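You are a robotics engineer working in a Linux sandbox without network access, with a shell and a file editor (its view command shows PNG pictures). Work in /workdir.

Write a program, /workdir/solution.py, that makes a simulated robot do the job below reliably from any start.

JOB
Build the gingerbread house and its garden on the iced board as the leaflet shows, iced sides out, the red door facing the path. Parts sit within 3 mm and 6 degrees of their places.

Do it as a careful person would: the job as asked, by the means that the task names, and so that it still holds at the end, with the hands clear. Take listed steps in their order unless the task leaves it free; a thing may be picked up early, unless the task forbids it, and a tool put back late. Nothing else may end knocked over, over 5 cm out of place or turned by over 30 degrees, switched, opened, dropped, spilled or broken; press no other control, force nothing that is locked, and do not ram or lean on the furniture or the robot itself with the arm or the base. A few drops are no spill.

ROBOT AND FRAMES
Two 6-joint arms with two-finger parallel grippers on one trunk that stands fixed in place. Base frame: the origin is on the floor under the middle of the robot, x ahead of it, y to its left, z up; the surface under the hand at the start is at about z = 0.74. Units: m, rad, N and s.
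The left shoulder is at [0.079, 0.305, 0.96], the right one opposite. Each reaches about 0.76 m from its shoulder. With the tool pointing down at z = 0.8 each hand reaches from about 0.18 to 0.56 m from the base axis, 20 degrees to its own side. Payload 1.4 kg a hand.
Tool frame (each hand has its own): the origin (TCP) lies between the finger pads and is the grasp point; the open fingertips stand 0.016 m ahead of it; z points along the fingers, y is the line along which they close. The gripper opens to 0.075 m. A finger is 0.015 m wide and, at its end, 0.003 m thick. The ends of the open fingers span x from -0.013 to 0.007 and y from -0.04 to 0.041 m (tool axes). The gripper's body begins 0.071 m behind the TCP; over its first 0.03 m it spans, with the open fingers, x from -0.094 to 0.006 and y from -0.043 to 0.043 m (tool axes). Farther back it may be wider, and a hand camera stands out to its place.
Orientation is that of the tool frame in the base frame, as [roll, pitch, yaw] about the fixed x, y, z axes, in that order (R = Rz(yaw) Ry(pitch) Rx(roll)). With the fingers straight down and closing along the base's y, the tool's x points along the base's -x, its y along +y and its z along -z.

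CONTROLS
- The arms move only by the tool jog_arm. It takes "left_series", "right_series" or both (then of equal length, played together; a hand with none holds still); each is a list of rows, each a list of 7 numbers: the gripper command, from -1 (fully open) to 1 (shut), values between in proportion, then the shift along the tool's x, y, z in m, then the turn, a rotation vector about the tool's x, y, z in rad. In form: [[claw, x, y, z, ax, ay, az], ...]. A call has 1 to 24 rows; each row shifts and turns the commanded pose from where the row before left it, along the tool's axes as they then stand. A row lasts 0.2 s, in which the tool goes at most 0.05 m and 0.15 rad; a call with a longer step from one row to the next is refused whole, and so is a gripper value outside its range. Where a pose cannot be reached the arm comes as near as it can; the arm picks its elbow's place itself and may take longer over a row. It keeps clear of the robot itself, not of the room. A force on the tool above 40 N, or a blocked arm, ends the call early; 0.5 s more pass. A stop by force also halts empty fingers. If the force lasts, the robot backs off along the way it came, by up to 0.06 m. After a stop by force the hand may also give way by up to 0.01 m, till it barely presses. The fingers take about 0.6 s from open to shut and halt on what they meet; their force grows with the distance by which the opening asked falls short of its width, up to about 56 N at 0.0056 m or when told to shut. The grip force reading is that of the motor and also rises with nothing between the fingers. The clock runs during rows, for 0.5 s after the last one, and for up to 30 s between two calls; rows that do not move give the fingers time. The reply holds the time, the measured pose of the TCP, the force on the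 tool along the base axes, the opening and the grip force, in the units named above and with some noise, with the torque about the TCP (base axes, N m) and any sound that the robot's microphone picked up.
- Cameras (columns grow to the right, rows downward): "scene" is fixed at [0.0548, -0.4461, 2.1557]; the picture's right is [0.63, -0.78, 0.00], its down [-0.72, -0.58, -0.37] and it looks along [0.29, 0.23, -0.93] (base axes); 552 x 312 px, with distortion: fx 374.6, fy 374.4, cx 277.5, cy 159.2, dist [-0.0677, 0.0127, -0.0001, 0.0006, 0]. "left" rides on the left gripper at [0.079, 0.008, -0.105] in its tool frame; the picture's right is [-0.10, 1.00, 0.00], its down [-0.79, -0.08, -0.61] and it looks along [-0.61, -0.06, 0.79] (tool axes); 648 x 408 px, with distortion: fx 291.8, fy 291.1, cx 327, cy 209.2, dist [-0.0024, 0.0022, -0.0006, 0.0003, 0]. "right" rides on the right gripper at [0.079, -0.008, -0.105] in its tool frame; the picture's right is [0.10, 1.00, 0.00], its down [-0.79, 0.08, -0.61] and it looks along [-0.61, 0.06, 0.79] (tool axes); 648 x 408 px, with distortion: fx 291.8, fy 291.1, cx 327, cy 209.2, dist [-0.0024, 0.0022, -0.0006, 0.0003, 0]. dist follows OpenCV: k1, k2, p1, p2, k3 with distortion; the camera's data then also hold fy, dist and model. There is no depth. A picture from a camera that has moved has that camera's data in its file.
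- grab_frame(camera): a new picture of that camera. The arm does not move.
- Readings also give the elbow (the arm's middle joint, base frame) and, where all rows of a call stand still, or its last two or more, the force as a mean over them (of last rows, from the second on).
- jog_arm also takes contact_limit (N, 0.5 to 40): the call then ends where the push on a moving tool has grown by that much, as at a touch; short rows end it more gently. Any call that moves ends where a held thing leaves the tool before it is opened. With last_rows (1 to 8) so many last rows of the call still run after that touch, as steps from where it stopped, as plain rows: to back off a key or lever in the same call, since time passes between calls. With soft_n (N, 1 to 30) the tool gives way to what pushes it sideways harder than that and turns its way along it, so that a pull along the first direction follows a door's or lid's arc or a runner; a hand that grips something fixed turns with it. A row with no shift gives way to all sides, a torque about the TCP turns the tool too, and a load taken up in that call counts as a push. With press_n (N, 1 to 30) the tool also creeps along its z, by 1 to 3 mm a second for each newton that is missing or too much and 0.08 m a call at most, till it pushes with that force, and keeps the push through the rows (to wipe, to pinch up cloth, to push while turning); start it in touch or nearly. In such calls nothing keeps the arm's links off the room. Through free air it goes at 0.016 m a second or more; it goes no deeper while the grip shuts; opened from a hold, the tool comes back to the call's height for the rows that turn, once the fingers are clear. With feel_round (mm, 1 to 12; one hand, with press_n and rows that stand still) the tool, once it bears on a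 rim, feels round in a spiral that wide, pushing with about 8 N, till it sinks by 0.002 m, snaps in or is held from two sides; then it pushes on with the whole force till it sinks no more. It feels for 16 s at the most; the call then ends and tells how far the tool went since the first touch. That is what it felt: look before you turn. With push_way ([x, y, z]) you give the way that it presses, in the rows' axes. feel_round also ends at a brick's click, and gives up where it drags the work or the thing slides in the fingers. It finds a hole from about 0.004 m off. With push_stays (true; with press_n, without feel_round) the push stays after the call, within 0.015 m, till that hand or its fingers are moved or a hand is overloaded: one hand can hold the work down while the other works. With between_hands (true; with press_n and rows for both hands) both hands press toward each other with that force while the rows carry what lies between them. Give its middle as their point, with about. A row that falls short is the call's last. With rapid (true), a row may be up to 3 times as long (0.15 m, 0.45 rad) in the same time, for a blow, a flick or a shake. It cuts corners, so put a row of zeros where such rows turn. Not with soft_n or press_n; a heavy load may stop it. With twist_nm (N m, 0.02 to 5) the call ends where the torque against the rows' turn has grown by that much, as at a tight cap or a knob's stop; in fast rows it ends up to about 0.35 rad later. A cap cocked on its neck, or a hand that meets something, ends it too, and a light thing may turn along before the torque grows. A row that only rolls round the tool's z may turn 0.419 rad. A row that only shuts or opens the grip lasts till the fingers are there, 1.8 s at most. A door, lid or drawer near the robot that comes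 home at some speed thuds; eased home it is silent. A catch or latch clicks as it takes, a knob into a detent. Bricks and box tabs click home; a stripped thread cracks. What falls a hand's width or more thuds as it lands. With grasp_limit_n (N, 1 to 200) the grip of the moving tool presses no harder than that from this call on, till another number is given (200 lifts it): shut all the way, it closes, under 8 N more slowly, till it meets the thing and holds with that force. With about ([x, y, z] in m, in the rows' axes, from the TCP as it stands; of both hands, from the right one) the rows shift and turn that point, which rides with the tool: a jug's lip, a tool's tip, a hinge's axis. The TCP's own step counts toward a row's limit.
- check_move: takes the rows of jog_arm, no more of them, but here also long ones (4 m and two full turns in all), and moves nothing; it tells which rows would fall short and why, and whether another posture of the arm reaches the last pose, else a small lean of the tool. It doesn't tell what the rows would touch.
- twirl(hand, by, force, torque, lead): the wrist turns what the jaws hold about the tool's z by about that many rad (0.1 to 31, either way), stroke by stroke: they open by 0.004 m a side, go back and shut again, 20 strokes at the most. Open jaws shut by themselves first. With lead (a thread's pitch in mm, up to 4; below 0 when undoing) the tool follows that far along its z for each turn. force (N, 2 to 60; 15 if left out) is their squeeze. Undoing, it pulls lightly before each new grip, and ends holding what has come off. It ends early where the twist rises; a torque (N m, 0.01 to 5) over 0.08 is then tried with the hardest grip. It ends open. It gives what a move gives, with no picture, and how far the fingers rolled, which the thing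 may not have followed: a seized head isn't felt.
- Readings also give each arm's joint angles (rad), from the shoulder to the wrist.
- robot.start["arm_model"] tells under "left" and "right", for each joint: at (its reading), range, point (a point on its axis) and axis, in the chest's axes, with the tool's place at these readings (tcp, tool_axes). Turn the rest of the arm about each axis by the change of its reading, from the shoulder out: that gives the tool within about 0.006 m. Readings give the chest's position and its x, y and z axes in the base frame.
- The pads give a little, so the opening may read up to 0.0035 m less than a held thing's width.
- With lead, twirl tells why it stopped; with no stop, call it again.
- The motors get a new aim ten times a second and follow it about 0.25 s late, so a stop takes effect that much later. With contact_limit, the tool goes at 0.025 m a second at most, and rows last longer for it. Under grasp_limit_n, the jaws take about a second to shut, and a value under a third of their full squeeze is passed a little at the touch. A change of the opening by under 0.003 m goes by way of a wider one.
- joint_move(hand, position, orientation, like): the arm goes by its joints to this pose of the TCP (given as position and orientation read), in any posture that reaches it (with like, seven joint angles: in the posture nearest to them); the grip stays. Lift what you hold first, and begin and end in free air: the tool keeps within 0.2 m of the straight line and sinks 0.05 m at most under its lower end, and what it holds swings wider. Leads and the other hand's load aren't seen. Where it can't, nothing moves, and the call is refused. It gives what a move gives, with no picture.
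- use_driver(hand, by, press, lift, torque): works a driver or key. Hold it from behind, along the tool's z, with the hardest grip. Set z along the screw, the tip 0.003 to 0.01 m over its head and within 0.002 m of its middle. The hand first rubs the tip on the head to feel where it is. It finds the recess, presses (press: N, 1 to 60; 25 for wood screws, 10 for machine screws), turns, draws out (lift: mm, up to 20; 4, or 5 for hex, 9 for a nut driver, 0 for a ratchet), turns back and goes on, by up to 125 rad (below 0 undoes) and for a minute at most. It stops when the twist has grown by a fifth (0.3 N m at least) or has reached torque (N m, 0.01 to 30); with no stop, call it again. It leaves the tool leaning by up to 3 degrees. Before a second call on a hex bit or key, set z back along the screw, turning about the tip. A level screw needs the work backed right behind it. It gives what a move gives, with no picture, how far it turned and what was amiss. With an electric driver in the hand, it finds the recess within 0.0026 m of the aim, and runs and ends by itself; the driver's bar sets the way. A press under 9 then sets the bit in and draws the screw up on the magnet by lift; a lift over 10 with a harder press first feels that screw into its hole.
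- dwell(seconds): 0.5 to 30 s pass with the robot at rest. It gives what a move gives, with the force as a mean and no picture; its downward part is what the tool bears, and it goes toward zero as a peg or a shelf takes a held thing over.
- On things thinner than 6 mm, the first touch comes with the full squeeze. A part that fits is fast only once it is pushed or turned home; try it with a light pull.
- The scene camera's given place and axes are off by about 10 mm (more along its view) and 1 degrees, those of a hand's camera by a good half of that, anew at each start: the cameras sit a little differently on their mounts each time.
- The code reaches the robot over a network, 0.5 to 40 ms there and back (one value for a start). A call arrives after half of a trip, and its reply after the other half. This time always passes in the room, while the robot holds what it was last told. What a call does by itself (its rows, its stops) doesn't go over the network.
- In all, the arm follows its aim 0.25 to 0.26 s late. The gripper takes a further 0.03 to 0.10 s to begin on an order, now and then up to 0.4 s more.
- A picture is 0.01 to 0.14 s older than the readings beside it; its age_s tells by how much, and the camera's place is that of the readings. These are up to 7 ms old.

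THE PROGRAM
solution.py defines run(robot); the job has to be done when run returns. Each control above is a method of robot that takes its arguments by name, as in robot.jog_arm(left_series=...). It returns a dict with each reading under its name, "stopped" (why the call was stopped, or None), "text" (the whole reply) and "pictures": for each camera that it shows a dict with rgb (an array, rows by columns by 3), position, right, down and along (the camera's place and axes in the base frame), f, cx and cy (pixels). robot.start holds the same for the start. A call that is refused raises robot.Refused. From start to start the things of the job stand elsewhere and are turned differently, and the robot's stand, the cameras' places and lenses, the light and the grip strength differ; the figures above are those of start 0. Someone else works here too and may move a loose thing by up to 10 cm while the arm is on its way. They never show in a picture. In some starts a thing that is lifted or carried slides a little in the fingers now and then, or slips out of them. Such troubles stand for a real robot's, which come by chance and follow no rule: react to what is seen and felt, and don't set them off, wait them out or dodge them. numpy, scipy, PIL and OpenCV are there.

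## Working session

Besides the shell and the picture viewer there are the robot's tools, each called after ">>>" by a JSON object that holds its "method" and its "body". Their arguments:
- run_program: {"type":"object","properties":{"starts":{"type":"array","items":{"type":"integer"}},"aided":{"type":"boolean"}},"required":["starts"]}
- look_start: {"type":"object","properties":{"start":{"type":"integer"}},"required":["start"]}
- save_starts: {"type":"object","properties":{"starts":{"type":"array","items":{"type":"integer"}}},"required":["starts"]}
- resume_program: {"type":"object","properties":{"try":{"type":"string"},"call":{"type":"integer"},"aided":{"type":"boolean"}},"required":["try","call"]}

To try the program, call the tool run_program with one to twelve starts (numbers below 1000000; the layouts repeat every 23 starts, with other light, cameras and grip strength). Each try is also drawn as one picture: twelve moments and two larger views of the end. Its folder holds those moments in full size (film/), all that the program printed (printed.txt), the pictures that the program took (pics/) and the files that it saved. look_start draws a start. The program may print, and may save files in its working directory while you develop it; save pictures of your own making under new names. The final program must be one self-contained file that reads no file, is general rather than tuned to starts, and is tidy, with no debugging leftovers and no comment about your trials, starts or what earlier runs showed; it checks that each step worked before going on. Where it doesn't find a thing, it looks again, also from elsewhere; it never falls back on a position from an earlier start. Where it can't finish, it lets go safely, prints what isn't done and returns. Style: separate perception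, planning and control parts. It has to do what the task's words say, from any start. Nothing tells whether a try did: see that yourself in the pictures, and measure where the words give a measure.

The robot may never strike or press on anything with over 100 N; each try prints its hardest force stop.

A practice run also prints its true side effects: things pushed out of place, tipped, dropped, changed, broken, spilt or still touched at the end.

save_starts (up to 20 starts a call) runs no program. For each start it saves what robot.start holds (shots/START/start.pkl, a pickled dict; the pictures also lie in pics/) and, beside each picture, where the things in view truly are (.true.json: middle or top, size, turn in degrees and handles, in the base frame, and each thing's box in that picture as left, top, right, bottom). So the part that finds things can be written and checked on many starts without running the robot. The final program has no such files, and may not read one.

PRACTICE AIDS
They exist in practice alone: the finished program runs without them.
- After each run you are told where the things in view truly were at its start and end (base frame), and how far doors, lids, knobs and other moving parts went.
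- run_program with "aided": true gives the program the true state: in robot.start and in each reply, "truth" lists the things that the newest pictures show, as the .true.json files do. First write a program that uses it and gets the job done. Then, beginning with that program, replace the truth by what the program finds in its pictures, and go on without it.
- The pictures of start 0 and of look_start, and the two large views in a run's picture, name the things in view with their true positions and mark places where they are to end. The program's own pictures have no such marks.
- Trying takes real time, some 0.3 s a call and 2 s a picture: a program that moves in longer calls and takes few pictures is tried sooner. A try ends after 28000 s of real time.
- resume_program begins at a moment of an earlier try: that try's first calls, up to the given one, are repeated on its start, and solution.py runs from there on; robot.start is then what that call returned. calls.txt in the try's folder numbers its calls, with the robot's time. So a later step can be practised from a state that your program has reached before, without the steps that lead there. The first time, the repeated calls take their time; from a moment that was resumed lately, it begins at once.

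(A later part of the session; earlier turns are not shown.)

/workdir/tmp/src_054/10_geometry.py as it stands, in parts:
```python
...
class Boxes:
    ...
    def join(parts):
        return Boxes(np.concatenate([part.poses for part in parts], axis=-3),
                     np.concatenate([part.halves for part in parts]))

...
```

>>> {"method": "run_program", "body": {"starts": [0,1,2,3,4,5,6,7,8,9,10,11], "aided": true}}

```text
start 0: the program ran to its end; ended at 324 s after 182 calls; force stops 0; side effects: gb back broken; picture: runs/056_start0/film.png
truly, at the start (base frame, m): gingerbread door gable middle [0.61, 0.251, 0.806], turned -103.0 degrees; gingerbread window gable middle [0.579, 0.113, 0.806], turned -103.0 degrees; gingerbread side wall middle [0.504, 0.275, 0.775], turned -103.0 degrees; gingerbread side wall middle [0.473, 0.136, 0.775], turned -103.0 degrees; gingerbread roof panel middle [0.557, 0.263, 0.79], turned -103.0 degrees; gingerbread roof panel middle [0.526, 0.124, 0.79], turned -103.0 degrees; peppermint stick middle [0.432, -0.462, 0.771], turned -14.0 degrees; tall gingerbread tree middle [0.403, -0.374, 0.791], turned -104.0 degrees; small gingerbread tree middle [0.385, -0.446, 0.781], turned -104.0 degrees; gingerbread fence middle [0.351, -0.359, 0.769], turned -104.0 degrees; gingerbread fence middle [0.332, -0.434, 0.769], turned -104.0 degrees; candy cane middle [0.316, -0.497, 0.784], turned -104.0 degrees; candy cane middle [0.366, -0.52, 0.784], turned -104.0 degrees; garden piece rack middle [0.382, -0.449, 0.755], turned -104.0 degrees; iced house board middle [0.505, -0.15, 0.753], turned -90.0 degrees; wall panel rack middle [0.541, 0.194, 0.749], turned -103.0 degrees
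truly, at the end (base frame, m): gingerbread door gable middle [0.61, 0.251, 0.806], turned -103.0 degrees; gingerbread window gable middle [-7.707, 0.68, -59.993], turned 66.0 degrees; gingerbread side wall middle [0.504, 0.275, 0.775], turned -103.0 degrees; gingerbread side wall middle [0.473, 0.136, 0.775], turned -103.0 degrees; gingerbread roof panel middle [0.557, 0.263, 0.79], turned -103.0 degrees; gingerbread roof panel middle [0.526, 0.124, 0.79], turned -103.0 degrees; peppermint stick middle [0.432, -0.462, 0.771], turned -14.0 degrees; tall gingerbread tree middle [0.403, -0.374, 0.791], turned -104.0 degrees; small gingerbread tree middle [0.385, -0.446, 0.781], turned -104.0 degrees; gingerbread fence middle [0.351, -0.359, 0.769], turned -104.0 degrees; gingerbread fence middle [0.332, -0.434, 0.769], turned -104.0 degrees; candy cane middle [0.316, -0.497, 0.784], turned -104.0 degrees; candy cane middle [0.366, -0.52, 0.784], turned -104.0 degrees; iced house board middle [0.505, -0.15, 0.753], turned -90.0 degrees; garden piece rack middle [0.382, -0.449, 0.755], turned -104.0 degrees
== call 182 t=324 real=371 end; pictures 40

start 1: the program ran to its end; ended at 1004 s after 510 calls; force stops 0; side effects: none; picture: runs/056_start1/film.png
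truly, at the start (base frame, m): gingerbread door gable middle [0.607, 0.392, 0.806], turned -76.0 degrees; gingerbread window gable middle [0.642, 0.254, 0.806], turned -76.0 degrees; gingerbread side wall middle [0.502, 0.365, 0.775], turned -76.0 degrees; gingerbread side wall middle [0.537, 0.228, 0.775], turned -76.0 degrees; gingerbread roof panel middle [0.554, 0.379, 0.79], turned -76.0 degrees; gingerbread roof panel middle [0.59, 0.241, 0.79], turned -76.0 degrees; peppermint stick middle [0.582, -0.381, 0.771], turned 4.0 degrees; tall gingerbread tree middle [0.527, -0.306, 0.791], turned -86.0 degrees; small gingerbread tree middle [0.532, -0.38, 0.781], turned -86.0 degrees; gingerbread fence middle [0.473, -0.308, 0.769], turned -86.0 degrees; gingerbread fence middle [0.478, -0.385, 0.769], turned -86.0 degrees; candy cane middle [0.482, -0.45, 0.784], turned -86.0 degrees; candy cane middle [0.537, -0.457, 0.784], turned -86.0 degrees; garden piece rack middle [0.53, -0.384, 0.755], turned -86.0 degrees; wall panel rack middle [0.572, 0.31, 0.749], turned -76.0 degrees
truly, at the end (base frame, m): gingerbread door gable middle [0.5, -0.049, 0.815], turned -89.0 degrees; gingerbread window gable middle [0.58, -0.05, 0.815], turned 91.0 degrees; gingerbread side wall middle [0.539, -0.007, 0.795], turned 180.0 degrees; gingerbread side wall middle [0.483, 0.223, 0.775], turned -70.0 degrees; gingerbread roof panel middle [0.486, 0.374, 0.79], turned -70.0 degrees; gingerbread roof panel middle [0.534, 0.241, 0.79], turned -70.0 degrees; peppermint stick middle [0.582, -0.381, 0.771], turned 4.0 degrees; tall gingerbread tree middle [0.46, 0.038, 0.799], turned -92.0 degrees; small gingerbread tree middle [0.525, -0.286, 0.792], turned -88.0 degrees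; gingerbread fence middle [0.473, -0.308, 0.769], turned -86.0 degrees; gingerbread fence middle [0.478, -0.385, 0.769], turned -86.0 degrees; candy cane middle [0.451, -0.005, 0.792], turned 89.0 degrees; candy cane middle [0.451, -0.095, 0.792], turned -90.0 degrees; wall panel rack middle [0.51, 0.307, 0.749], turned -70.0 degrees; garden piece rack middle [0.53, -0.384, 0.755], turned -86.0 degrees; iced house board middle [0.505, -0.05, 0.753], turned -90.0 degrees
== call 510 t=1004 real=1127 end; pictures 176

start 2: the program ran to its end; ended at 6017 s after 3886 calls; force stops 0; side effects: gb wall broken; picture: runs/056_start2/film.png
truly, at the start (base frame, m): gingerbread door gable middle [0.514, 0.335, 0.806], turned -79.0 degrees; gingerbread window gable middle [0.542, 0.195, 0.806], turned -79.0 degrees; gingerbread side wall middle [0.408, 0.313, 0.775], turned -79.0 degrees; gingerbread side wall middle [0.436, 0.174, 0.775], turned -79.0 degrees; gingerbread roof panel middle [0.461, 0.324, 0.79], turned -79.0 degrees; gingerbread roof panel middle [0.489, 0.185, 0.79], turned -79.0 degrees; peppermint stick middle [0.53, -0.442, 0.771], turned -8.0 degrees; tall gingerbread tree middle [0.49, -0.358, 0.791], turned -98.0 degrees; small gingerbread tree middle [0.481, -0.432, 0.781], turned -98.0 degrees; gingerbread fence middle [0.437, -0.349, 0.769], turned -98.0 degrees; gingerbread fence middle [0.427, -0.427, 0.769], turned -98.0 degrees; candy cane middle [0.418, -0.491, 0.784], turned -98.0 degrees; candy cane middle [0.47, -0.508, 0.784], turned -98.0 degrees; wall panel rack middle [0.475, 0.254, 0.749], turned -79.0 degrees; garden piece rack middle [0.478, -0.435, 0.755], turned -98.0 degrees
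truly, at the end (base frame, m): gingerbread door gable middle [0.5, -0.099, 0.815], turned -90.0 degrees; gingerbread window gable middle [0.58, -0.099, 0.815], turned 90.0 degrees; gingerbread side wall middle [0.54, -0.057, 0.795], turned 180.0 degrees; gingerbread side wall middle [-7.722, 4.742, -60.0], turned 74.0 degrees; gingerbread roof panel middle [0.463, 0.324, 0.79], turned -79.0 degrees; gingerbread roof panel middle [0.491, 0.185, 0.79], turned -79.0 degrees; peppermint stick middle [0.53, -0.442, 0.771], turned -7.0 degrees; tall gingerbread tree middle [0.245, -0.351, 0.743], turned -46.0 degrees; small gingerbread tree middle [0.481, -0.432, 0.781], turned -97.0 degrees; gingerbread fence middle [0.437, -0.349, 0.769], turned -97.0 degrees; gingerbread fence middle [0.427, -0.427, 0.769], turned -97.0 degrees; candy cane middle [0.453, -0.055, 0.792], turned 84.0 degrees; candy cane middle [0.45, -0.145, 0.792], turned -93.0 degrees; iced house board middle [0.505, -0.1, 0.753], turned -90.0 degrees; wall panel rack middle [0.477, 0.255, 0.749], turned -79.0 degrees; garden piece rack middle [0.478, -0.436, 0.755], turned -97.0 degrees
== call 3886 t=6017 real=7499 end; pictures 1391

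start 3: the program ran to its end; ended at 681 s after 213 calls; force stops 0; side effects: none; picture: runs/056_start3/film.png
truly, at the start (base frame, m): gingerbread door gable middle [0.532, 0.384, 0.806], turned -108.0 degrees; gingerbread window gable middle [0.487, 0.25, 0.806], turned -108.0 degrees; gingerbread side wall middle [0.43, 0.419, 0.775], turned -108.0 degrees; gingerbread side wall middle [0.385, 0.284, 0.775], turned -108.0 degrees; gingerbread roof panel middle [0.481, 0.401, 0.79], turned -108.0 degrees; gingerbread roof panel middle [0.436, 0.267, 0.79], turned -108.0 degrees; peppermint stick middle [0.619, -0.291, 0.771], turned 17.0 degrees; tall gingerbread tree middle [0.548, -0.232, 0.791], turned -73.0 degrees; small gingerbread tree middle [0.57, -0.302, 0.781], turned -73.0 degrees; gingerbread fence middle [0.496, -0.246, 0.769], turned -73.0 degrees; gingerbread fence middle [0.519, -0.32, 0.769], turned -73.0 degrees; candy cane middle [0.538, -0.382, 0.784], turned -73.0 degrees; candy cane middle [0.593, -0.376, 0.784], turned -73.0 degrees; wall panel rack middle [0.459, 0.334, 0.749], turned -108.0 degrees; garden piece rack middle [0.569, -0.307, 0.755], turned -73.0 degrees
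truly, at the end (base frame, m): gingerbread door gable middle [0.532, 0.384, 0.806], turned -108.0 degrees; gingerbread window gable middle [0.487, 0.25, 0.806], turned -108.0 degrees; gingerbread side wall middle [0.43, 0.419, 0.775], turned -108.0 degrees; gingerbread side wall middle [0.385, 0.284, 0.775], turned -108.0 degrees; gingerbread roof panel middle [0.481, 0.401, 0.79], turned -108.0 degrees; gingerbread roof panel middle [0.436, 0.267, 0.79], turned -108.0 degrees; peppermint stick middle [0.618, -0.291, 0.771], turned 17.0 degrees; tall gingerbread tree middle [0.548, -0.232, 0.791], turned -73.0 degrees; small gingerbread tree middle [0.569, -0.302, 0.781], turned -73.0 degrees; gingerbread fence middle [0.495, -0.246, 0.769], turned -73.0 degrees; gingerbread fence middle [0.518, -0.32, 0.769], turned -73.0 degrees; candy cane middle [0.486, -0.411, 0.744], turned -169.0 degrees; candy cane middle [0.592, -0.376, 0.784], turned -73.0 degrees; wall panel rack middle [0.459, 0.334, 0.749], turned -108.0 degrees; garden piece rack middle [0.569, -0.307, 0.755], turned -73.0 degrees; iced house board middle [0.555, 0.0, 0.753], turned -90.0 degrees
== call 213 t=681 real=828 end; pictures 91

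start 4: the program ran to its end; ended at 342 s after 184 calls; force stops 0; side effects: gb back broken; picture: runs/056_start4/film.png
truly, at the start (base frame, m): gingerbread door gable middle [0.609, 0.23, 0.806], turned -96.0 degrees; gingerbread window gable middle [0.594, 0.089, 0.806], turned -96.0 degrees; gingerbread side wall middle [0.502, 0.242, 0.775], turned -96.0 degrees; gingerbread side wall middle [0.486, 0.1, 0.775], turned -96.0 degrees; gingerbread roof panel middle [0.556, 0.236, 0.79], turned -96.0 degrees; gingerbread roof panel middle [0.54, 0.094, 0.79], turned -96.0 degrees; peppermint stick middle [0.418, -0.443, 0.771], turned 21.0 degrees; tall gingerbread tree middle [0.343, -0.388, 0.791], turned -69.0 degrees; small gingerbread tree middle [0.37, -0.457, 0.781], turned -69.0 degrees; gingerbread fence middle [0.292, -0.406, 0.769], turned -69.0 degrees; gingerbread fence middle [0.321, -0.479, 0.769], turned -69.0 degrees; candy cane middle [0.344, -0.539, 0.784], turned -69.0 degrees; candy cane middle [0.398, -0.529, 0.784], turned -69.0 degrees; garden piece rack middle [0.37, -0.462, 0.755], turned -69.0 degrees; iced house board middle [0.505, -0.15, 0.753], turned -90.0 degrees; wall panel rack middle [0.548, 0.165, 0.749], turned -96.0 degrees
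truly, at the end (base frame, m): gingerbread door gable middle [0.609, 0.23, 0.806], turned -96.0 degrees; gingerbread window gable middle [-7.775, 0.718, -60.038], turned -23.0 degrees; gingerbread side wall middle [0.502, 0.242, 0.775], turned -96.0 degrees; gingerbread side wall middle [0.486, 0.1, 0.775], turned -96.0 degrees; gingerbread roof panel middle [0.555, 0.236, 0.79], turned -96.0 degrees; gingerbread roof panel middle [0.54, 0.094, 0.79], turned -96.0 degrees; peppermint stick middle [0.418, -0.443, 0.771], turned 21.0 degrees; tall gingerbread tree middle [0.343, -0.388, 0.791], turned -69.0 degrees; small gingerbread tree middle [0.37, -0.457, 0.781], turned -69.0 degrees; gingerbread fence middle [0.292, -0.406, 0.769], turned -69.0 degrees; gingerbread fence middle [0.321, -0.479, 0.769], turned -69.0 degrees; candy cane middle [0.344, -0.539, 0.784], turned -69.0 degrees; candy cane middle [0.398, -0.529, 0.784], turned -69.0 degrees; iced house board middle [0.505, -0.15, 0.753], turned -90.0 degrees; wall panel rack middle [0.548, 0.165, 0.749], turned -96.0 degrees
== call 184 t=342 real=350 end; pictures 40

start 5: the program ran to its end; ended at 102 s after 52 calls; force stops 0; side effects: none; picture: runs/056_start5/film.png
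truly, at the start (base frame, m): gingerbread door gable middle [0.537, 0.451, 0.806], turned -62.0 degrees; gingerbread window gable middle [0.603, 0.325, 0.806], turned -62.0 degrees; gingerbread side wall middle [0.442, 0.401, 0.775], turned -62.0 degrees; gingerbread side wall middle [0.508, 0.275, 0.775], turned -62.0 degrees; gingerbread roof panel middle [0.489, 0.426, 0.79], turned -62.0 degrees; gingerbread roof panel middle [0.555, 0.3, 0.79], turned -62.0 degrees; peppermint stick middle [0.601, -0.332, 0.771], turned -11.0 degrees; tall gingerbread tree middle [0.568, -0.245, 0.791], turned -101.0 degrees; small gingerbread tree middle [0.553, -0.318, 0.781], turned -101.0 degrees; gingerbread fence middle [0.515, -0.233, 0.769], turned -101.0 degrees; gingerbread fence middle [0.5, -0.309, 0.769], turned -101.0 degrees; candy cane middle [0.487, -0.373, 0.784], turned -101.0 degrees; candy cane middle [0.538, -0.393, 0.784], turned -101.0 degrees; iced house board middle [0.505, 0.0, 0.753], turned -90.0 degrees; wall panel rack middle [0.522, 0.363, 0.749], turned -62.0 degrees; garden piece rack middle [0.55, -0.321, 0.755], turned -101.0 degrees
truly, at the end (base frame, m): gingerbread door gable middle [0.537, 0.451, 0.806], turned -62.0 degrees; gingerbread window gable middle [0.638, 0.142, 0.761], turned -148.0 degrees; gingerbread side wall middle [0.442, 0.401, 0.775], turned -62.0 degrees; gingerbread side wall middle [0.508, 0.275, 0.775], turned -62.0 degrees; gingerbread roof panel middle [0.489, 0.426, 0.79], turned -62.0 degrees; gingerbread roof panel middle [0.555, 0.3, 0.79], turned -62.0 degrees; peppermint stick middle [0.601, -0.332, 0.771], turned -11.0 degrees; tall gingerbread tree middle [0.568, -0.245, 0.791], turned -101.0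 degrees; small gingerbread tree middle [0.553, -0.318, 0.781], turned -101.0 degrees; gingerbread fence middle [0.515, -0.233, 0.769], turned -101.0 degrees; gingerbread fence middle [0.5, -0.309, 0.769], turned -101.0 degrees; candy cane middle [0.487, -0.373, 0.784], turned -101.0 degrees; candy cane middle [0.538, -0.393, 0.784], turned -101.0 degrees; wall panel rack middle [0.522, 0.363, 0.749], turned -62.0 degrees; iced house board middle [0.505, 0.0, 0.753], turned -90.0 degrees
== call 52 t=102 real=190 end; pictures 16

start 6: the program ran to its end; ended at 372 s after 201 calls; force stops 0; side effects: gb back broken; picture: runs/056_start6/film.png
truly, at the start (base frame, m): gingerbread door gable middle [0.592, 0.418, 0.806], turned -70.0 degrees; gingerbread window gable middle [0.641, 0.285, 0.806], turned -70.0 degrees; gingerbread side wall middle [0.491, 0.381, 0.775], turned -70.0 degrees; gingerbread side wall middle [0.54, 0.248, 0.775], turned -70.0 degrees; gingerbread roof panel middle [0.542, 0.4, 0.79], turned -70.0 degrees; gingerbread roof panel middle [0.591, 0.267, 0.79], turned -70.0 degrees; peppermint stick middle [0.548, -0.343, 0.771], turned -26.0 degrees; tall gingerbread tree middle [0.537, -0.251, 0.791], turned -116.0 degrees; small gingerbread tree middle [0.504, -0.318, 0.781], turned -116.0 degrees; gingerbread fence middle [0.489, -0.226, 0.769], turned -116.0 degrees; gingerbread fence middle [0.455, -0.296, 0.769], turned -116.0 degrees; candy cane middle [0.427, -0.355, 0.784], turned -116.0 degrees; candy cane middle [0.471, -0.387, 0.784], turned -116.0 degrees; iced house board middle [0.505, 0.0, 0.753], turned -90.0 degrees; garden piece rack middle [0.501, -0.321, 0.755], turned -116.0 degrees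; wall panel rack middle [0.566, 0.333, 0.749], turned -70.0 degrees
truly, at the end (base frame, m): gingerbread door gable middle [0.525, 0.412, 0.806], turned -65.0 degrees; gingerbread window gable middle [-7.725, 0.892, -60.002], turned -31.0 degrees; gingerbread side wall middle [0.423, 0.367, 0.775], turned -65.0 degrees; gingerbread side wall middle [0.485, 0.239, 0.775], turned -65.0 degrees; gingerbread roof panel middle [0.475, 0.389, 0.79], turned -66.0 degrees; gingerbread roof panel middle [0.534, 0.262, 0.79], turned -65.0 degrees; peppermint stick middle [0.548, -0.343, 0.771], turned -26.0 degrees; tall gingerbread tree middle [0.537, -0.251, 0.791], turned -116.0 degrees; small gingerbread tree middle [0.504, -0.318, 0.781], turned -116.0 degrees; gingerbread fence middle [0.489, -0.226, 0.769], turned -116.0 degrees; gingerbread fence middle [0.455, -0.296, 0.769], turned -116.0 degrees; candy cane middle [0.427, -0.355, 0.784], turned -116.0 degrees; candy cane middle [0.471, -0.387, 0.784], turned -116.0 degrees; iced house board middle [0.505, 0.0, 0.753], turned -90.0 degrees; wall panel rack middle [0.504, 0.325, 0.749], turned -65.0 degrees; garden piece rack middle [0.501, -0.321, 0.755], turned -116.0 degrees
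== call 201 t=372 real=392 end; pictures 44

start 7: the program ran to its end; ended at 677 s after 258 calls; force stops 0; side effects: none; picture: runs/056_start7/film.png
truly, at the start (base frame, m): gingerbread door gable middle [0.632, 0.411, 0.806], turned -116.0 degrees; gingerbread window gable middle [0.57, 0.283, 0.806], turned -116.0 degrees; gingerbread side wall middle [0.535, 0.458, 0.775], turned -116.0 degrees; gingerbread side wall middle [0.473, 0.331, 0.775], turned -116.0 degrees; gingerbread roof panel middle [0.584, 0.435, 0.79], turned -116.0 degrees; gingerbread roof panel middle [0.522, 0.307, 0.79], turned -116.0 degrees; peppermint stick middle [0.498, -0.231, 0.771], turned 24.0 degrees; tall gingerbread tree middle [0.421, -0.179, 0.791], turned -66.0 degrees; small gingerbread tree middle [0.451, -0.247, 0.781], turned -66.0 degrees; gingerbread fence middle [0.371, -0.199, 0.769], turned -66.0 degrees; gingerbread fence middle [0.402, -0.271, 0.769], turned -66.0 degrees; candy cane middle [0.428, -0.33, 0.784], turned -66.0 degrees; candy cane middle [0.481, -0.318, 0.784], turned -66.0 degrees; garden piece rack middle [0.45, -0.252, 0.755], turned -66.0 degrees; wall panel rack middle [0.553, 0.371, 0.749], turned -116.0 degrees
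truly, at the end (base frame, m): gingerbread door gable middle [0.632, 0.411, 0.806], turned -116.0 degrees; gingerbread window gable middle [0.57, 0.283, 0.806], turned -116.0 degrees; gingerbread side wall middle [0.535, 0.458, 0.775], turned -116.0 degrees; gingerbread side wall middle [0.473, 0.331, 0.775], turned -116.0 degrees; gingerbread roof panel middle [0.584, 0.435, 0.79], turned -116.0 degrees; gingerbread roof panel middle [0.522, 0.307, 0.79], turned -116.0 degrees; peppermint stick middle [0.498, -0.231, 0.771], turned 23.0 degrees; tall gingerbread tree middle [0.421, -0.179, 0.791], turned -66.0 degrees; small gingerbread tree middle [0.476, -0.236, 0.772], turned -65.0 degrees; gingerbread fence middle [0.463, 0.108, 0.777], turned -90.0 degrees; gingerbread fence middle [0.402, -0.27, 0.769], turned -66.0 degrees; candy cane middle [0.428, -0.33, 0.784], turned -66.0 degrees; candy cane middle [0.482, -0.317, 0.784], turned -66.0 degrees; garden piece rack middle [0.451, -0.251, 0.755], turned -66.0 degrees; wall panel rack middle [0.553, 0.371, 0.749], turned -116.0 degrees; iced house board middle [0.555, 0.05, 0.753], turned -90.0 degrees
== call 258 t=677 real=826 end; pictures 103

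start 8: the program ran to its end; ended at 356 s after 248 calls; force stops 0; side effects: none; picture: runs/056_start8/film.png
truly, at the start (base frame, m): gingerbread door gable middle [0.497, 0.427, 0.806], turned -85.0 degrees; gingerbread window gable middle [0.51, 0.286, 0.806], turned -85.0 degrees; gingerbread side wall middle [0.389, 0.417, 0.775], turned -85.0 degrees; gingerbread side wall middle [0.402, 0.276, 0.775], turned -85.0 degrees; gingerbread roof panel middle [0.443, 0.422, 0.79], turned -85.0 degrees; gingerbread roof panel middle [0.456, 0.281, 0.79], turned -85.0 degrees; peppermint stick middle [0.476, -0.328, 0.771], turned 4.0 degrees; tall gingerbread tree middle [0.421, -0.254, 0.791], turned -86.0 degrees; small gingerbread tree middle [0.426, -0.327, 0.781], turned -86.0 degrees; gingerbread fence middle [0.367, -0.255, 0.769], turned -86.0 degrees; gingerbread fence middle [0.372, -0.333, 0.769], turned -86.0 degrees; candy cane middle [0.377, -0.398, 0.784], turned -86.0 degrees; candy cane middle [0.432, -0.404, 0.784], turned -86.0 degrees; wall panel rack middle [0.45, 0.351, 0.749], turned -85.0 degrees; garden piece rack middle [0.424, -0.332, 0.755], turned -86.0 degrees; iced house board middle [0.505, 0.0, 0.753], turned -90.0 degrees
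truly, at the end (base frame, m): gingerbread door gable middle [0.497, 0.427, 0.806], turned -85.0 degrees; gingerbread window gable middle [0.51, 0.286, 0.806], turned -85.0 degrees; gingerbread side wall middle [0.389, 0.417, 0.775], turned -85.0 degrees; gingerbread side wall middle [0.402, 0.276, 0.775], turned -85.0 degrees; gingerbread roof panel middle [0.443, 0.422, 0.79], turned -85.0 degrees; gingerbread roof panel middle [0.456, 0.281, 0.79], turned -85.0 degrees; peppermint stick middle [0.477, -0.328, 0.771], turned 4.0 degrees; tall gingerbread tree middle [0.46, 0.088, 0.799], turned -92.0 degrees; small gingerbread tree middle [0.46, -0.088, 0.789], turned -91.0 degrees; gingerbread fence middle [0.413, -0.059, 0.777], turned -90.0 degrees; gingerbread fence middle [0.413, 0.058, 0.777], turned -91.0 degrees; candy cane middle [0.451, 0.045, 0.792], turned 89.0 degrees; candy cane middle [0.451, -0.044, 0.793], turned -90.0 degrees; garden piece rack middle [0.425, -0.331, 0.755], turned -86.0 degrees; wall panel rack middle [0.45, 0.351, 0.749], turned -85.0 degrees
== call 248 t=356 real=455 end; pictures 95

start 9: the program ran to its end; ended at 667 s after 398 calls; force stops 0; side effects: none; picture: runs/056_start9/film.png
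truly, at the start (base frame, m): gingerbread door gable middle [0.639, 0.426, 0.806], turned -80.0 degrees; gingerbread window gable middle [0.663, 0.287, 0.806], turned -80.0 degrees; gingerbread side wall middle [0.532, 0.408, 0.775], turned -80.0 degrees; gingerbread side wall middle [0.557, 0.268, 0.775], turned -80.0 degrees; gingerbread roof panel middle [0.585, 0.417, 0.79], turned -80.0 degrees; gingerbread roof panel middle [0.61, 0.277, 0.79], turned -80.0 degrees; peppermint stick middle [0.534, -0.298, 0.771], turned 14.0 degrees; tall gingerbread tree middle [0.467, -0.234, 0.791], turned -76.0 degrees; small gingerbread tree middle [0.484, -0.306, 0.781], turned -76.0 degrees; gingerbread fence middle [0.414, -0.245, 0.769], turned -76.0 degrees; gingerbread fence middle [0.432, -0.321, 0.769], turned -76.0 degrees; candy cane middle [0.447, -0.384, 0.784], turned -76.0 degrees; candy cane middle [0.502, -0.381, 0.784], turned -76.0 degrees; garden piece rack middle [0.483, -0.31, 0.755], turned -76.0 degrees; wall panel rack middle [0.598, 0.347, 0.749], turned -80.0 degrees
truly, at the end (base frame, m): gingerbread door gable middle [0.5, -0.001, 0.815], turned -90.0 degrees; gingerbread window gable middle [0.58, -0.001, 0.815], turned 90.0 degrees; gingerbread side wall middle [0.54, 0.042, 0.795], turned -180.0 degrees; gingerbread side wall middle [0.54, -0.043, 0.795], turned 0.0 degrees; gingerbread roof panel middle [0.54, 0.034, 0.845], turned 180.0 degrees; gingerbread roof panel middle [0.459, 0.235, 0.758], turned -36.0 degrees; peppermint stick middle [0.534, -0.298, 0.771], turned 14.0 degrees; tall gingerbread tree middle [0.467, -0.234, 0.791], turned -76.0 degrees; small gingerbread tree middle [0.484, -0.306, 0.781], turned -76.0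 degrees; gingerbread fence middle [0.414, -0.245, 0.769], turned -76.0 degrees; gingerbread fence middle [0.432, -0.321, 0.769], turned -76.0 degrees; candy cane middle [0.447, -0.384, 0.784], turned -76.0 degrees; candy cane middle [0.502, -0.381, 0.784], turned -76.0 degrees; wall panel rack middle [0.519, 0.35, 0.749], turned -72.0 degrees; iced house board middle [0.505, 0.0, 0.753], turned -90.0 degrees; garden piece rack middle [0.483, -0.31, 0.755], turned -76.0 degrees
== call 398 t=667 real=756 end; pictures 111

start 10: the program ran to its end; ended at 755 s after 424 calls; force stops 0; side effects: gb wall broken; picture: runs/056_start10/film.png
truly, at the start (base frame, m): gingerbread door gable middle [0.653, 0.336, 0.806], turned -102.0 degrees; gingerbread window gable middle [0.623, 0.197, 0.806], turned -102.0 degrees; gingerbread side wall middle [0.547, 0.359, 0.775], turned -102.0 degrees; gingerbread side wall middle [0.517, 0.22, 0.775], turned -102.0 degrees; gingerbread roof panel middle [0.6, 0.347, 0.79], turned -102.0 degrees; gingerbread roof panel middle [0.57, 0.209, 0.79], turned -102.0 degrees; peppermint stick middle [0.438, -0.349, 0.771], turned -4.0 degrees; tall gingerbread tree middle [0.393, -0.268, 0.791], turned -94.0 degrees; small gingerbread tree middle [0.389, -0.342, 0.781], turned -94.0 degrees; gingerbread fence middle [0.34, -0.262, 0.769], turned -94.0 degrees; gingerbread fence middle [0.335, -0.34, 0.769], turned -94.0 degrees; candy cane middle [0.33, -0.405, 0.784], turned -94.0 degrees; candy cane middle [0.384, -0.419, 0.784], turned -94.0 degrees; garden piece rack middle [0.386, -0.346, 0.755], turned -94.0 degrees; iced house board middle [0.505, -0.05, 0.753], turned -90.0 degrees; wall panel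 rack middle [0.585, 0.278, 0.749], turned -102.0 degrees
truly, at the end (base frame, m): gingerbread door gable middle [0.5, -0.05, 0.815], turned -90.0 degrees; gingerbread window gable middle [0.58, -0.05, 0.815], turned 90.0 degrees; gingerbread side wall middle [0.54, -0.008, 0.795], turned 180.0 degrees; gingerbread side wall middle [-7.763, 4.826, -60.0], turned 27.0 degrees; gingerbread roof panel middle [0.513, 0.368, 0.79], turned -95.0 degrees; gingerbread roof panel middle [0.502, 0.23, 0.79], turned -95.0 degrees; peppermint stick middle [0.438, -0.349, 0.771], turned -4.0 degrees; tall gingerbread tree middle [0.393, -0.268, 0.791], turned -94.0 degrees; small gingerbread tree middle [0.389, -0.342, 0.781], turned -94.0 degrees; gingerbread fence middle [0.339, -0.263, 0.769], turned -94.0 degrees; gingerbread fence middle [0.334, -0.34, 0.769], turned -94.0 degrees; candy cane middle [0.33, -0.405, 0.784], turned -94.0 degrees; candy cane middle [0.384, -0.419, 0.784], turned -94.0 degrees; iced house board middle [0.505, -0.05, 0.753], turned -90.0 degrees; garden piece rack middle [0.386, -0.346, 0.755], turned -94.0 degrees; gingerbread leaflet middle [0.749, -0.21, 0.873], turned -88.0 degrees
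== call 424 t=755 real=824 end; pictures 109

start 11: the program ran to its end; ended at 351 s after 224 calls; force stops 1, the hardest at 40 N; side effects: gb fence broken; picture: runs/056_start11/film.png
truly, at the start (base frame, m): gingerbread door gable middle [0.551, 0.471, 0.806], turned -89.0 degrees; gingerbread window gable middle [0.553, 0.329, 0.806], turned -89.0 degrees; gingerbread side wall middle [0.443, 0.47, 0.775], turned -89.0 degrees; gingerbread side wall middle [0.445, 0.328, 0.775], turned -89.0 degrees; gingerbread roof panel middle [0.497, 0.47, 0.79], turned -89.0 degrees; gingerbread roof panel middle [0.499, 0.328, 0.79], turned -89.0 degrees; peppermint stick middle [0.545, -0.267, 0.771], turned 9.0 degrees; tall gingerbread tree middle [0.483, -0.198, 0.791], turned -81.0 degrees; small gingerbread tree middle [0.495, -0.271, 0.781], turned -81.0 degrees; gingerbread fence middle [0.429, -0.205, 0.769], turned -81.0 degrees; gingerbread fence middle [0.442, -0.282, 0.769], turned -81.0 degrees; candy cane middle [0.453, -0.346, 0.784], turned -81.0 degrees; candy cane middle [0.508, -0.347, 0.784], turned -81.0 degrees; garden piece rack middle [0.494, -0.275, 0.755], turned -81.0 degrees; wall panel rack middle [0.498, 0.399, 0.749], turned -89.0 degrees
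truly, at the end (base frame, m): gingerbread door gable middle [0.551, 0.471, 0.806], turned -89.0 degrees; gingerbread window gable middle [0.553, 0.329, 0.806], turned -89.0 degrees; gingerbread side wall middle [0.443, 0.47, 0.775], turned -89.0 degrees; gingerbread side wall middle [0.445, 0.328, 0.775], turned -89.0 degrees; gingerbread roof panel middle [0.497, 0.47, 0.79], turned -89.0 degrees; gingerbread roof panel middle [0.499, 0.328, 0.79], turned -89.0 degrees; peppermint stick middle [0.545, -0.266, 0.771], turned 9.0 degrees; tall gingerbread tree middle [0.483, -0.198, 0.791], turned -81.0 degrees; small gingerbread tree middle [0.46, -0.037, 0.789], turned -91.0 degrees; gingerbread fence middle [-7.761, 5.898, -60.0], turned -81.0 degrees; gingerbread fence middle [0.442, -0.282, 0.769], turned -81.0 degrees; candy cane middle [0.451, 0.094, 0.793], turned 89.0 degrees; candy cane middle [0.507, -0.347, 0.784], turned -81.0 degrees; garden piece rack middle [0.493, -0.275, 0.755], turned -81.0 degrees; iced house board middle [0.505, 0.05, 0.753], turned -90.0 degrees; gingerbread leaflet middle [0.792, -0.121, 0.873], turned -91.0 degrees
== call 224 t=351 real=366 end; pictures 61
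```

```bash
cd /workdir; for s in 0 1 2 3 4 5 6 7 8 9 10 11; do echo "--- $s"; grep -E "DROP|FOUND|Trying|FAILED|pinch|crash|Error|^== " runs/056_start$s/notes.txt | grep -v "has slipped" | cut -c1-130 | uniq -c | sed 's/^ *1 //' | head -24; done
```

```text
--- 0
  !! call 29 heard: crash, thud
DROP call 30 window gable from [ 0.34 -0.19  1.01] CRASH
FOUND call 44 window gable at [ 0.39 -0.24  0.73] ny 1.00 on board stray
Trying again: the right hand does not get round the window gable.
FOUND call 68 window gable at [ 0.39 -0.23  0.74] ny 1.00 on board stray
   79 pinch left 10.7 -> 0.7 mm 0.1 N
Trying again: the left hand missed the window gable.
FOUND call 85 window gable at [ 0.39 -0.23  0.74] ny 1.00 on board stray
Trying again: the right hand does not get round the window gable.
FOUND call 104 window gable at [ 0.39 -0.23  0.74] ny 1.00 on board stray
   121 pinch left 10.7 -> 0.1 mm 0.1 N
Trying again: the left hand missed the window gable.
FOUND call 127 window gable at [ 0.39 -0.23  0.74] ny 1.00 on board stray
Trying again: the right hand does not get round the window gable.
FOUND call 146 window gable at [ 0.39 -0.23  0.74] ny 1.00 on board stray
   160 pinch left 10.7 -> 0.1 mm 10.6 N
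Trying again: the left hand missed the window gable.
FOUND call 166 window gable at [ 0.4  -0.23  0.74] ny 1.00 on board stray
Trying again: the right hand does not get round the window gable.
FAILED back gable
== call 182 t=324 real=371 end; pictures 40
--- 1
== call 111 t=207 real=313 back gable
== call 148 t=258 real=375 front gable
== call 226 t=392 real=513 left wall
      8 Trying again: no way to bring the right wall to its place.
FAILED right wall
== call 298 t=484 real=626 left cane
== call 341 t=542 real=688 right cane
== call 377 t=594 real=737 left tree
DROP call 399 small tree from [ 0.53 -0.29  0.84] 
      4 Trying again: the small tree is nowhere to be seen.
== call 510 t=1004 real=1127 end; pictures 176
--- 2
== call 82 t=157 real=242 back gable
== call 118 t=207 real=306 front gable
== call 177 t=298 real=401 left wall
DROP call 214 wall from [0.42 0.04 0.96] 
FOUND call 218 wall at [0.46 0.01 0.77] ny 1.00 on board stray
  !! call 231 heard: crash
   234 pinch left 11.0 -> 0.3 mm 43.9 N
Trying again: the left hand missed the wall.
FOUND call 248 wall at [0.49 0.09 0.79] ny 0.81 on None stray
Trying again: the left hand does not see the wall.
FOUND call 258 wall at [0.43 0.17 0.77] ny 0.21 on panel rack seated
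   271 pinch left 6.7 -> 5.9 mm 0.0 N
Trying again: the left hand missed the wall.
   284 pinch left 6.7 -> 5.8 mm 0.0 N
Trying again: the left hand missed the wall.
   296 pinch left 6.7 -> 6.2 mm 0.0 N
Trying again: the left hand missed the wall.
   311 pinch left 6.7 -> 6.1 mm 0.0 N
Trying again: the left hand missed the wall.
   324 pinch left 6.7 -> 5.8 mm 0.0 N
Trying again: the left hand missed the wall.
FAILED right wall
== call 362 t=592 real=655 left cane
== call 398 t=642 real=706 right cane
--- 3
DROP call 29 cane from [ 0.49 -0.41  0.87] 
      7 Trying again: the cane is nowhere to be seen.
FAILED right cane
== call 213 t=681 real=828 end; pictures 91
--- 4
  !! call 50 heard: crash
DROP call 51 window gable from [ 0.38 -0.01  0.99] CRASH
FOUND call 55 window gable at [0.31 0.03 0.74] ny -1.00 on None stray
   68 pinch right 12.7 -> 0.6 mm 0.0 N
Trying again: the right hand missed the window gable.
FOUND call 75 window gable at [0.31 0.02 0.74] ny -1.00 on None stray
Trying again: the right hand does not get round the window gable.
FOUND call 94 window gable at [0.31 0.02 0.74] ny -1.00 on None stray
   107 pinch right 12.7 -> 0.2 mm 0.1 N
Trying again: the right hand missed the window gable.
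FOUND call 113 window gable at [0.31 0.02 0.74] ny -1.00 on None stray
   127 pinch right 12.7 -> 0.0 mm 0.0 N
Trying again: the right hand missed the window gable.
FOUND call 133 window gable at [0.31 0.02 0.74] ny -1.00 on None stray
Trying again: the right hand does not get round the window gable.
FOUND call 148 window gable at [0.31 0.03 0.74] ny -1.00 on None stray
   161 pinch right 12.7 -> 0.1 mm 0.1 N
Trying again: the right hand missed the window gable.
FOUND call 167 window gable at [0.31 0.03 0.74] ny -1.00 on None stray
Trying again: the right hand does not get round the window gable.
FAILED back gable
== call 184 t=342 real=350 end; pictures 40
--- 5
DROP call 30 window gable from [0.6  0.19 0.91] 
FOUND call 33 window gable at [0.67 0.15 0.75] ny 0.99 on board stray
Trying again: the left hand does not see the window gable.
FOUND call 42 window gable at [0.64 0.14 0.76] ny -0.95 on board stray
Trying again: no way to bring the back gable to its place.
FOUND call 44 window gable at [0.64 0.14 0.76] ny -0.95 on board stray
Trying again: no way to bring the back gable to its place.
FOUND call 46 window gable at [0.64 0.14 0.76] ny -0.95 on board stray
Trying again: no way to bring the back gable to its place.
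FOUND call 48 window gable at [0.64 0.14 0.76] ny -0.95 on board stray
Trying again: no way to bring the back gable to its place.
FOUND call 50 window gable at [0.64 0.14 0.76] ny -0.95 on board stray
Trying again: no way to bring the back gable to its place.
FOUND call 52 window gable at [0.64 0.14 0.76] ny -0.95 on board stray
Trying again: no way to bring the back gable to its place.
FAILED back gable
== call 52 t=102 real=190 end; pictures 16
--- 6
  !! call 81 heard: crash, thud
DROP call 82 window gable from [0.41 0.06 0.98] CRASH
FOUND call 87 window gable at [0.42 0.08 0.77] ny 1.00 on board stray
Trying again: the left hand does not get round the window gable.
FOUND call 106 window gable at [0.42 0.08 0.77] ny 1.00 on board stray
   118 pinch left 50.0 -> 0.1 mm 44.3 N
Trying again: the left hand missed the window gable.
FOUND call 123 window gable at [0.42 0.08 0.77] ny 1.00 on board stray
   134 pinch left 50.0 -> 0.1 mm 29.6 N
Trying again: the left hand missed the window gable.
FOUND call 139 window gable at [0.42 0.08 0.77] ny 1.00 on board stray
   150 pinch left 50.0 -> 0.1 mm 32.7 N
Trying again: the left hand missed the window gable.
FOUND call 154 window gable at [0.42 0.08 0.77] ny 1.00 on board stray
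   164 pinch left 50.0 -> 0.0 mm 0.0 N
Trying again: the left hand missed the window gable.
FOUND call 168 window gable at [0.42 0.08 0.77] ny 1.00 on board stray
   183 pinch left 50.0 -> 0.0 mm 0.1 N
Trying again: the left hand missed the window gable.
FOUND call 188 window gable at [0.42 0.08 0.77] ny 1.00 on board stray
   199 pinch left 50.0 -> 0.3 mm 17.3 N
Trying again: the left hand missed the window gable.
FAILED back gable
== call 201 t=372 real=392 end; pictures 44
--- 7
== call 44 t=74 real=119 left fence
DROP call 66 small tree from [ 0.46 -0.25  0.84] 
      2 Trying again: the small tree is nowhere to be seen.
FOUND call 141 small tree at [ 0.79 -0.23  0.79] ny 0.92 on None stray
Trying again: the right hand does not see the small tree.
FOUND call 169 small tree at [ 0.79 -0.23  0.79] ny 0.91 on None stray
Trying again: the right hand does not see the small tree.
FOUND call 197 small tree at [ 0.79 -0.23  0.79] ny 0.91 on None stray
Trying again: the right hand does not see the small tree.
FOUND call 225 small tree at [ 0.79 -0.23  0.79] ny 0.92 on None stray
Trying again: the right hand does not see the small tree.
Trying again: the small tree is nowhere to be seen.
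FAILED right tree
== call 258 t=677 real=826 end; pictures 103
--- 8
== call 48 t=83 real=126 right fence
== call 105 t=150 real=222 left tree
== call 139 t=195 real=275 left cane
== call 169 t=236 real=326 right cane
== call 199 t=277 real=368 right tree
== call 239 t=333 real=443 left fence
== call 248 t=356 real=455 end; pictures 95
--- 9
== call 124 t=233 real=340 back gable
== call 166 t=290 real=407 front gable
DROP call 185 wall from [0.53 0.11 0.92] 
FOUND call 188 wall at [0.54 0.1  0.77] ny -0.49 on board stray
Trying again: no way to bring the left wall to its place.
FOUND call 190 wall at [0.54 0.1  0.77] ny -0.46 on board stray
Trying again: no way to bring the left wall to its place.
FOUND call 192 wall at [0.54 0.09 0.78] ny 0.99 on board stray
   206 pinch left 58.0 -> 6.6 mm 20.7 N
Trying again: the left hand missed the wall.
FOUND call 211 wall at [0.54 0.09 0.79] ny -0.27 on board stray
== call 249 t=427 real=534 left wall
== call 285 t=482 real=587 right wall
DROP call 305 roof from [0.43 0.2  0.93] 
FOUND call 308 roof at [0.38 0.21 0.74] ny 1.00 on None stray
   318 pinch left 16.7 -> 16.5 mm 7.7 N
== call 355 t=595 real=691 left roof
DROP call 375 roof from [0.48 0.28 0.89] 
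FOUND call 378 roof at [0.56 0.24 0.75] ny -0.19 on panel rack stray
Trying again: the left hand does not see the roof.
FOUND call 392 roof at [0.45 0.24 0.76] ny 0.98 on panel rack stray
      2 Trying again: no way to slide the panel rack.
Trying again: no way to bring the right roof to its place.
FOUND call 394 roof at [0.45 0.24 0.76] ny 0.98 on panel rack stray
--- 10
== call 139 t=264 real=379 back gable
      2 Trying again: the left hand does not get round the door gable.
== call 250 t=457 real=582 front gable
== call 284 t=512 real=637 left wall
DROP call 322 wall from [ 0.52 -0.1   0.94] 
FOUND call 325 wall at [ 0.51 -0.14  0.77] ny -1.00 on board stray
  !! call 339 heard: crash
   339 pinch right 11.0 -> 5.0 mm 11.5 N
Trying again: the right hand missed the wall.
FOUND call 345 wall at [ 0.52 -0.14  0.77] ny 0.98 on board stray
Trying again: no way to bring the right wall to its place.
FOUND call 347 wall at [ 0.52 -0.14  0.77] ny 0.99 on board stray
   358 pinch right 58.0 -> 0.2 mm 39.9 N
Trying again: the right hand missed the wall.
FOUND call 362 wall at [ 0.52 -0.14  0.78] ny 0.99 on board stray
   372 pinch right 58.0 -> 0.8 mm 0.0 N
Trying again: the right hand missed the wall.
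FOUND call 376 wall at [ 0.52 -0.14  0.78] ny 0.99 on board stray
   388 pinch right 58.0 -> 0.0 mm 39.7 N
Trying again: the right hand missed the wall.
FOUND call 392 wall at [ 0.52 -0.14  0.78] ny 0.99 on board stray
   402 pinch right 58.0 -> 0.3 mm 0.0 N
Trying again: the right hand missed the wall.
FOUND call 406 wall at [ 0.52 -0.14  0.78] ny 0.99 on board stray
--- 11
== call 49 t=81 real=131 left cane
== call 79 t=119 real=181 right tree
DROP call 99 fence from [ 0.41 -0.13  0.85] 
FOUND call 104 fence at [ 0.42 -0.12  0.73] ny -0.07 on board stray
Trying again: the left hand does not get round the fence.
FOUND call 126 fence at [ 0.38 -0.14  0.75] ny -1.00 on None stray
  !! call 138 heard: crash
Trying again: the right arm was stopped: stopped in row 2 (right hand): the force on the tool passed its limit at 40 N (the readin
FOUND call 143 fence at [ 0.38 -0.14  0.75] ny -1.00 on None stray
Trying again: the right hand does not get round the fence.
FOUND call 156 fence at [ 0.38 -0.14  0.75] ny -1.00 on None stray
   167 pinch right 36.0 -> 7.4 mm 9.3 N
Trying again: the right hand missed the fence.
FOUND call 172 fence at [ 0.38 -0.14  0.75] ny -1.00 on None stray
Trying again: the left hand does not get round the fence.
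FOUND call 189 fence at [ 0.38 -0.14  0.75] ny -0.99 on None stray
   200 pinch right 36.0 -> 7.0 mm 5.9 N
Trying again: the right hand missed the fence.
FOUND call 205 fence at [ 0.38 -0.13  0.75] ny -0.99 on None stray
   222 pinch right 36.0 -> 7.3 mm 8.6 N
Trying again: the right hand missed the fence.
FAILED left fence
== call 224 t=351 real=366 end; pictures 61
```

```bash
cd /workdir && cat tmp/t2a.txt tmp/t2b.txt > tmp/t2.txt; grep -c ^N tmp/t2.txt; grep ^FP tmp/t2.txt | cut -c1-120 | head -20; grep ^TP tmp/t2.txt | python3 -c "
import sys,collections
D=collections.defaultdict(list)
for l in sys.stdin:
    w=l.split();D[' '.join(w[3:-2])].append((float(w[-2]),float(w[-1])))
for k,v in D.items(): print(k,len(v),'ok',sum(e<2.5 for s,e in v),[x for x in v if x[1]>=2.5])"; tail -2 tmp/t2a.txt tmp/t2b.txt
```

```text
239
FP 053_start69 150 wall 0.71 [-0.  -0.  -0.1  0.   0.5  0.2]
FP 053_start73 254 stick 0.73 [-0.  -0.   0.1  1.1 -0.3  0.4]
FP 053_start85 252 wall 0.71 [-0.4  0.2 -0.3  5.9 17.1 -4.2]
window gable 12 ok 11 [(0.57, 4.4)]
door gable 12 ok 11 [(0.76, 2.8)]
wall 24 ok 22 [(0.62, 5.0), (0.64, 5.3)]
roof 24 ok 14 [(0.81, 6.1), (0.74, 5.8), (0.72, 5.4), (0.72, 42.5), (0.72, 6.5), (0.78, 4.9), (0.82, 5.1), (0.81, 3.9), (0.77, 5.5), (0.76, 5.5)]
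cane 24 ok 13 [(0.81, 2.8), (0.72, 7.0), (0.74, 2.9), (0.72, 4.1), (0.72, 5.4), (0.76, 2.8), (0.77, 2.8), (0.72, 3.9), (0.71, 4.7), (0.78, 2.7), (0.5, 6.7)]
tall tree 12 ok 12 []
small tree 12 ok 9 [(0.49, 5.7), (0.4, 5.4), (0.45, 5.3)]
fence 24 ok 11 [(0.58, 16.1), (0.72, 11.5), (0.57, 15.7), (0.55, 15.7), (0.72, 11.4), (0.72, 10.6), (0.72, 10.5), (0.72, 11.3), (0.26, 17.6), (0.72, 11.1), (0.68, 15.3), (0.52, 15.3), (0.48, 16.4)]tail: option used in invalid context -- 2
```

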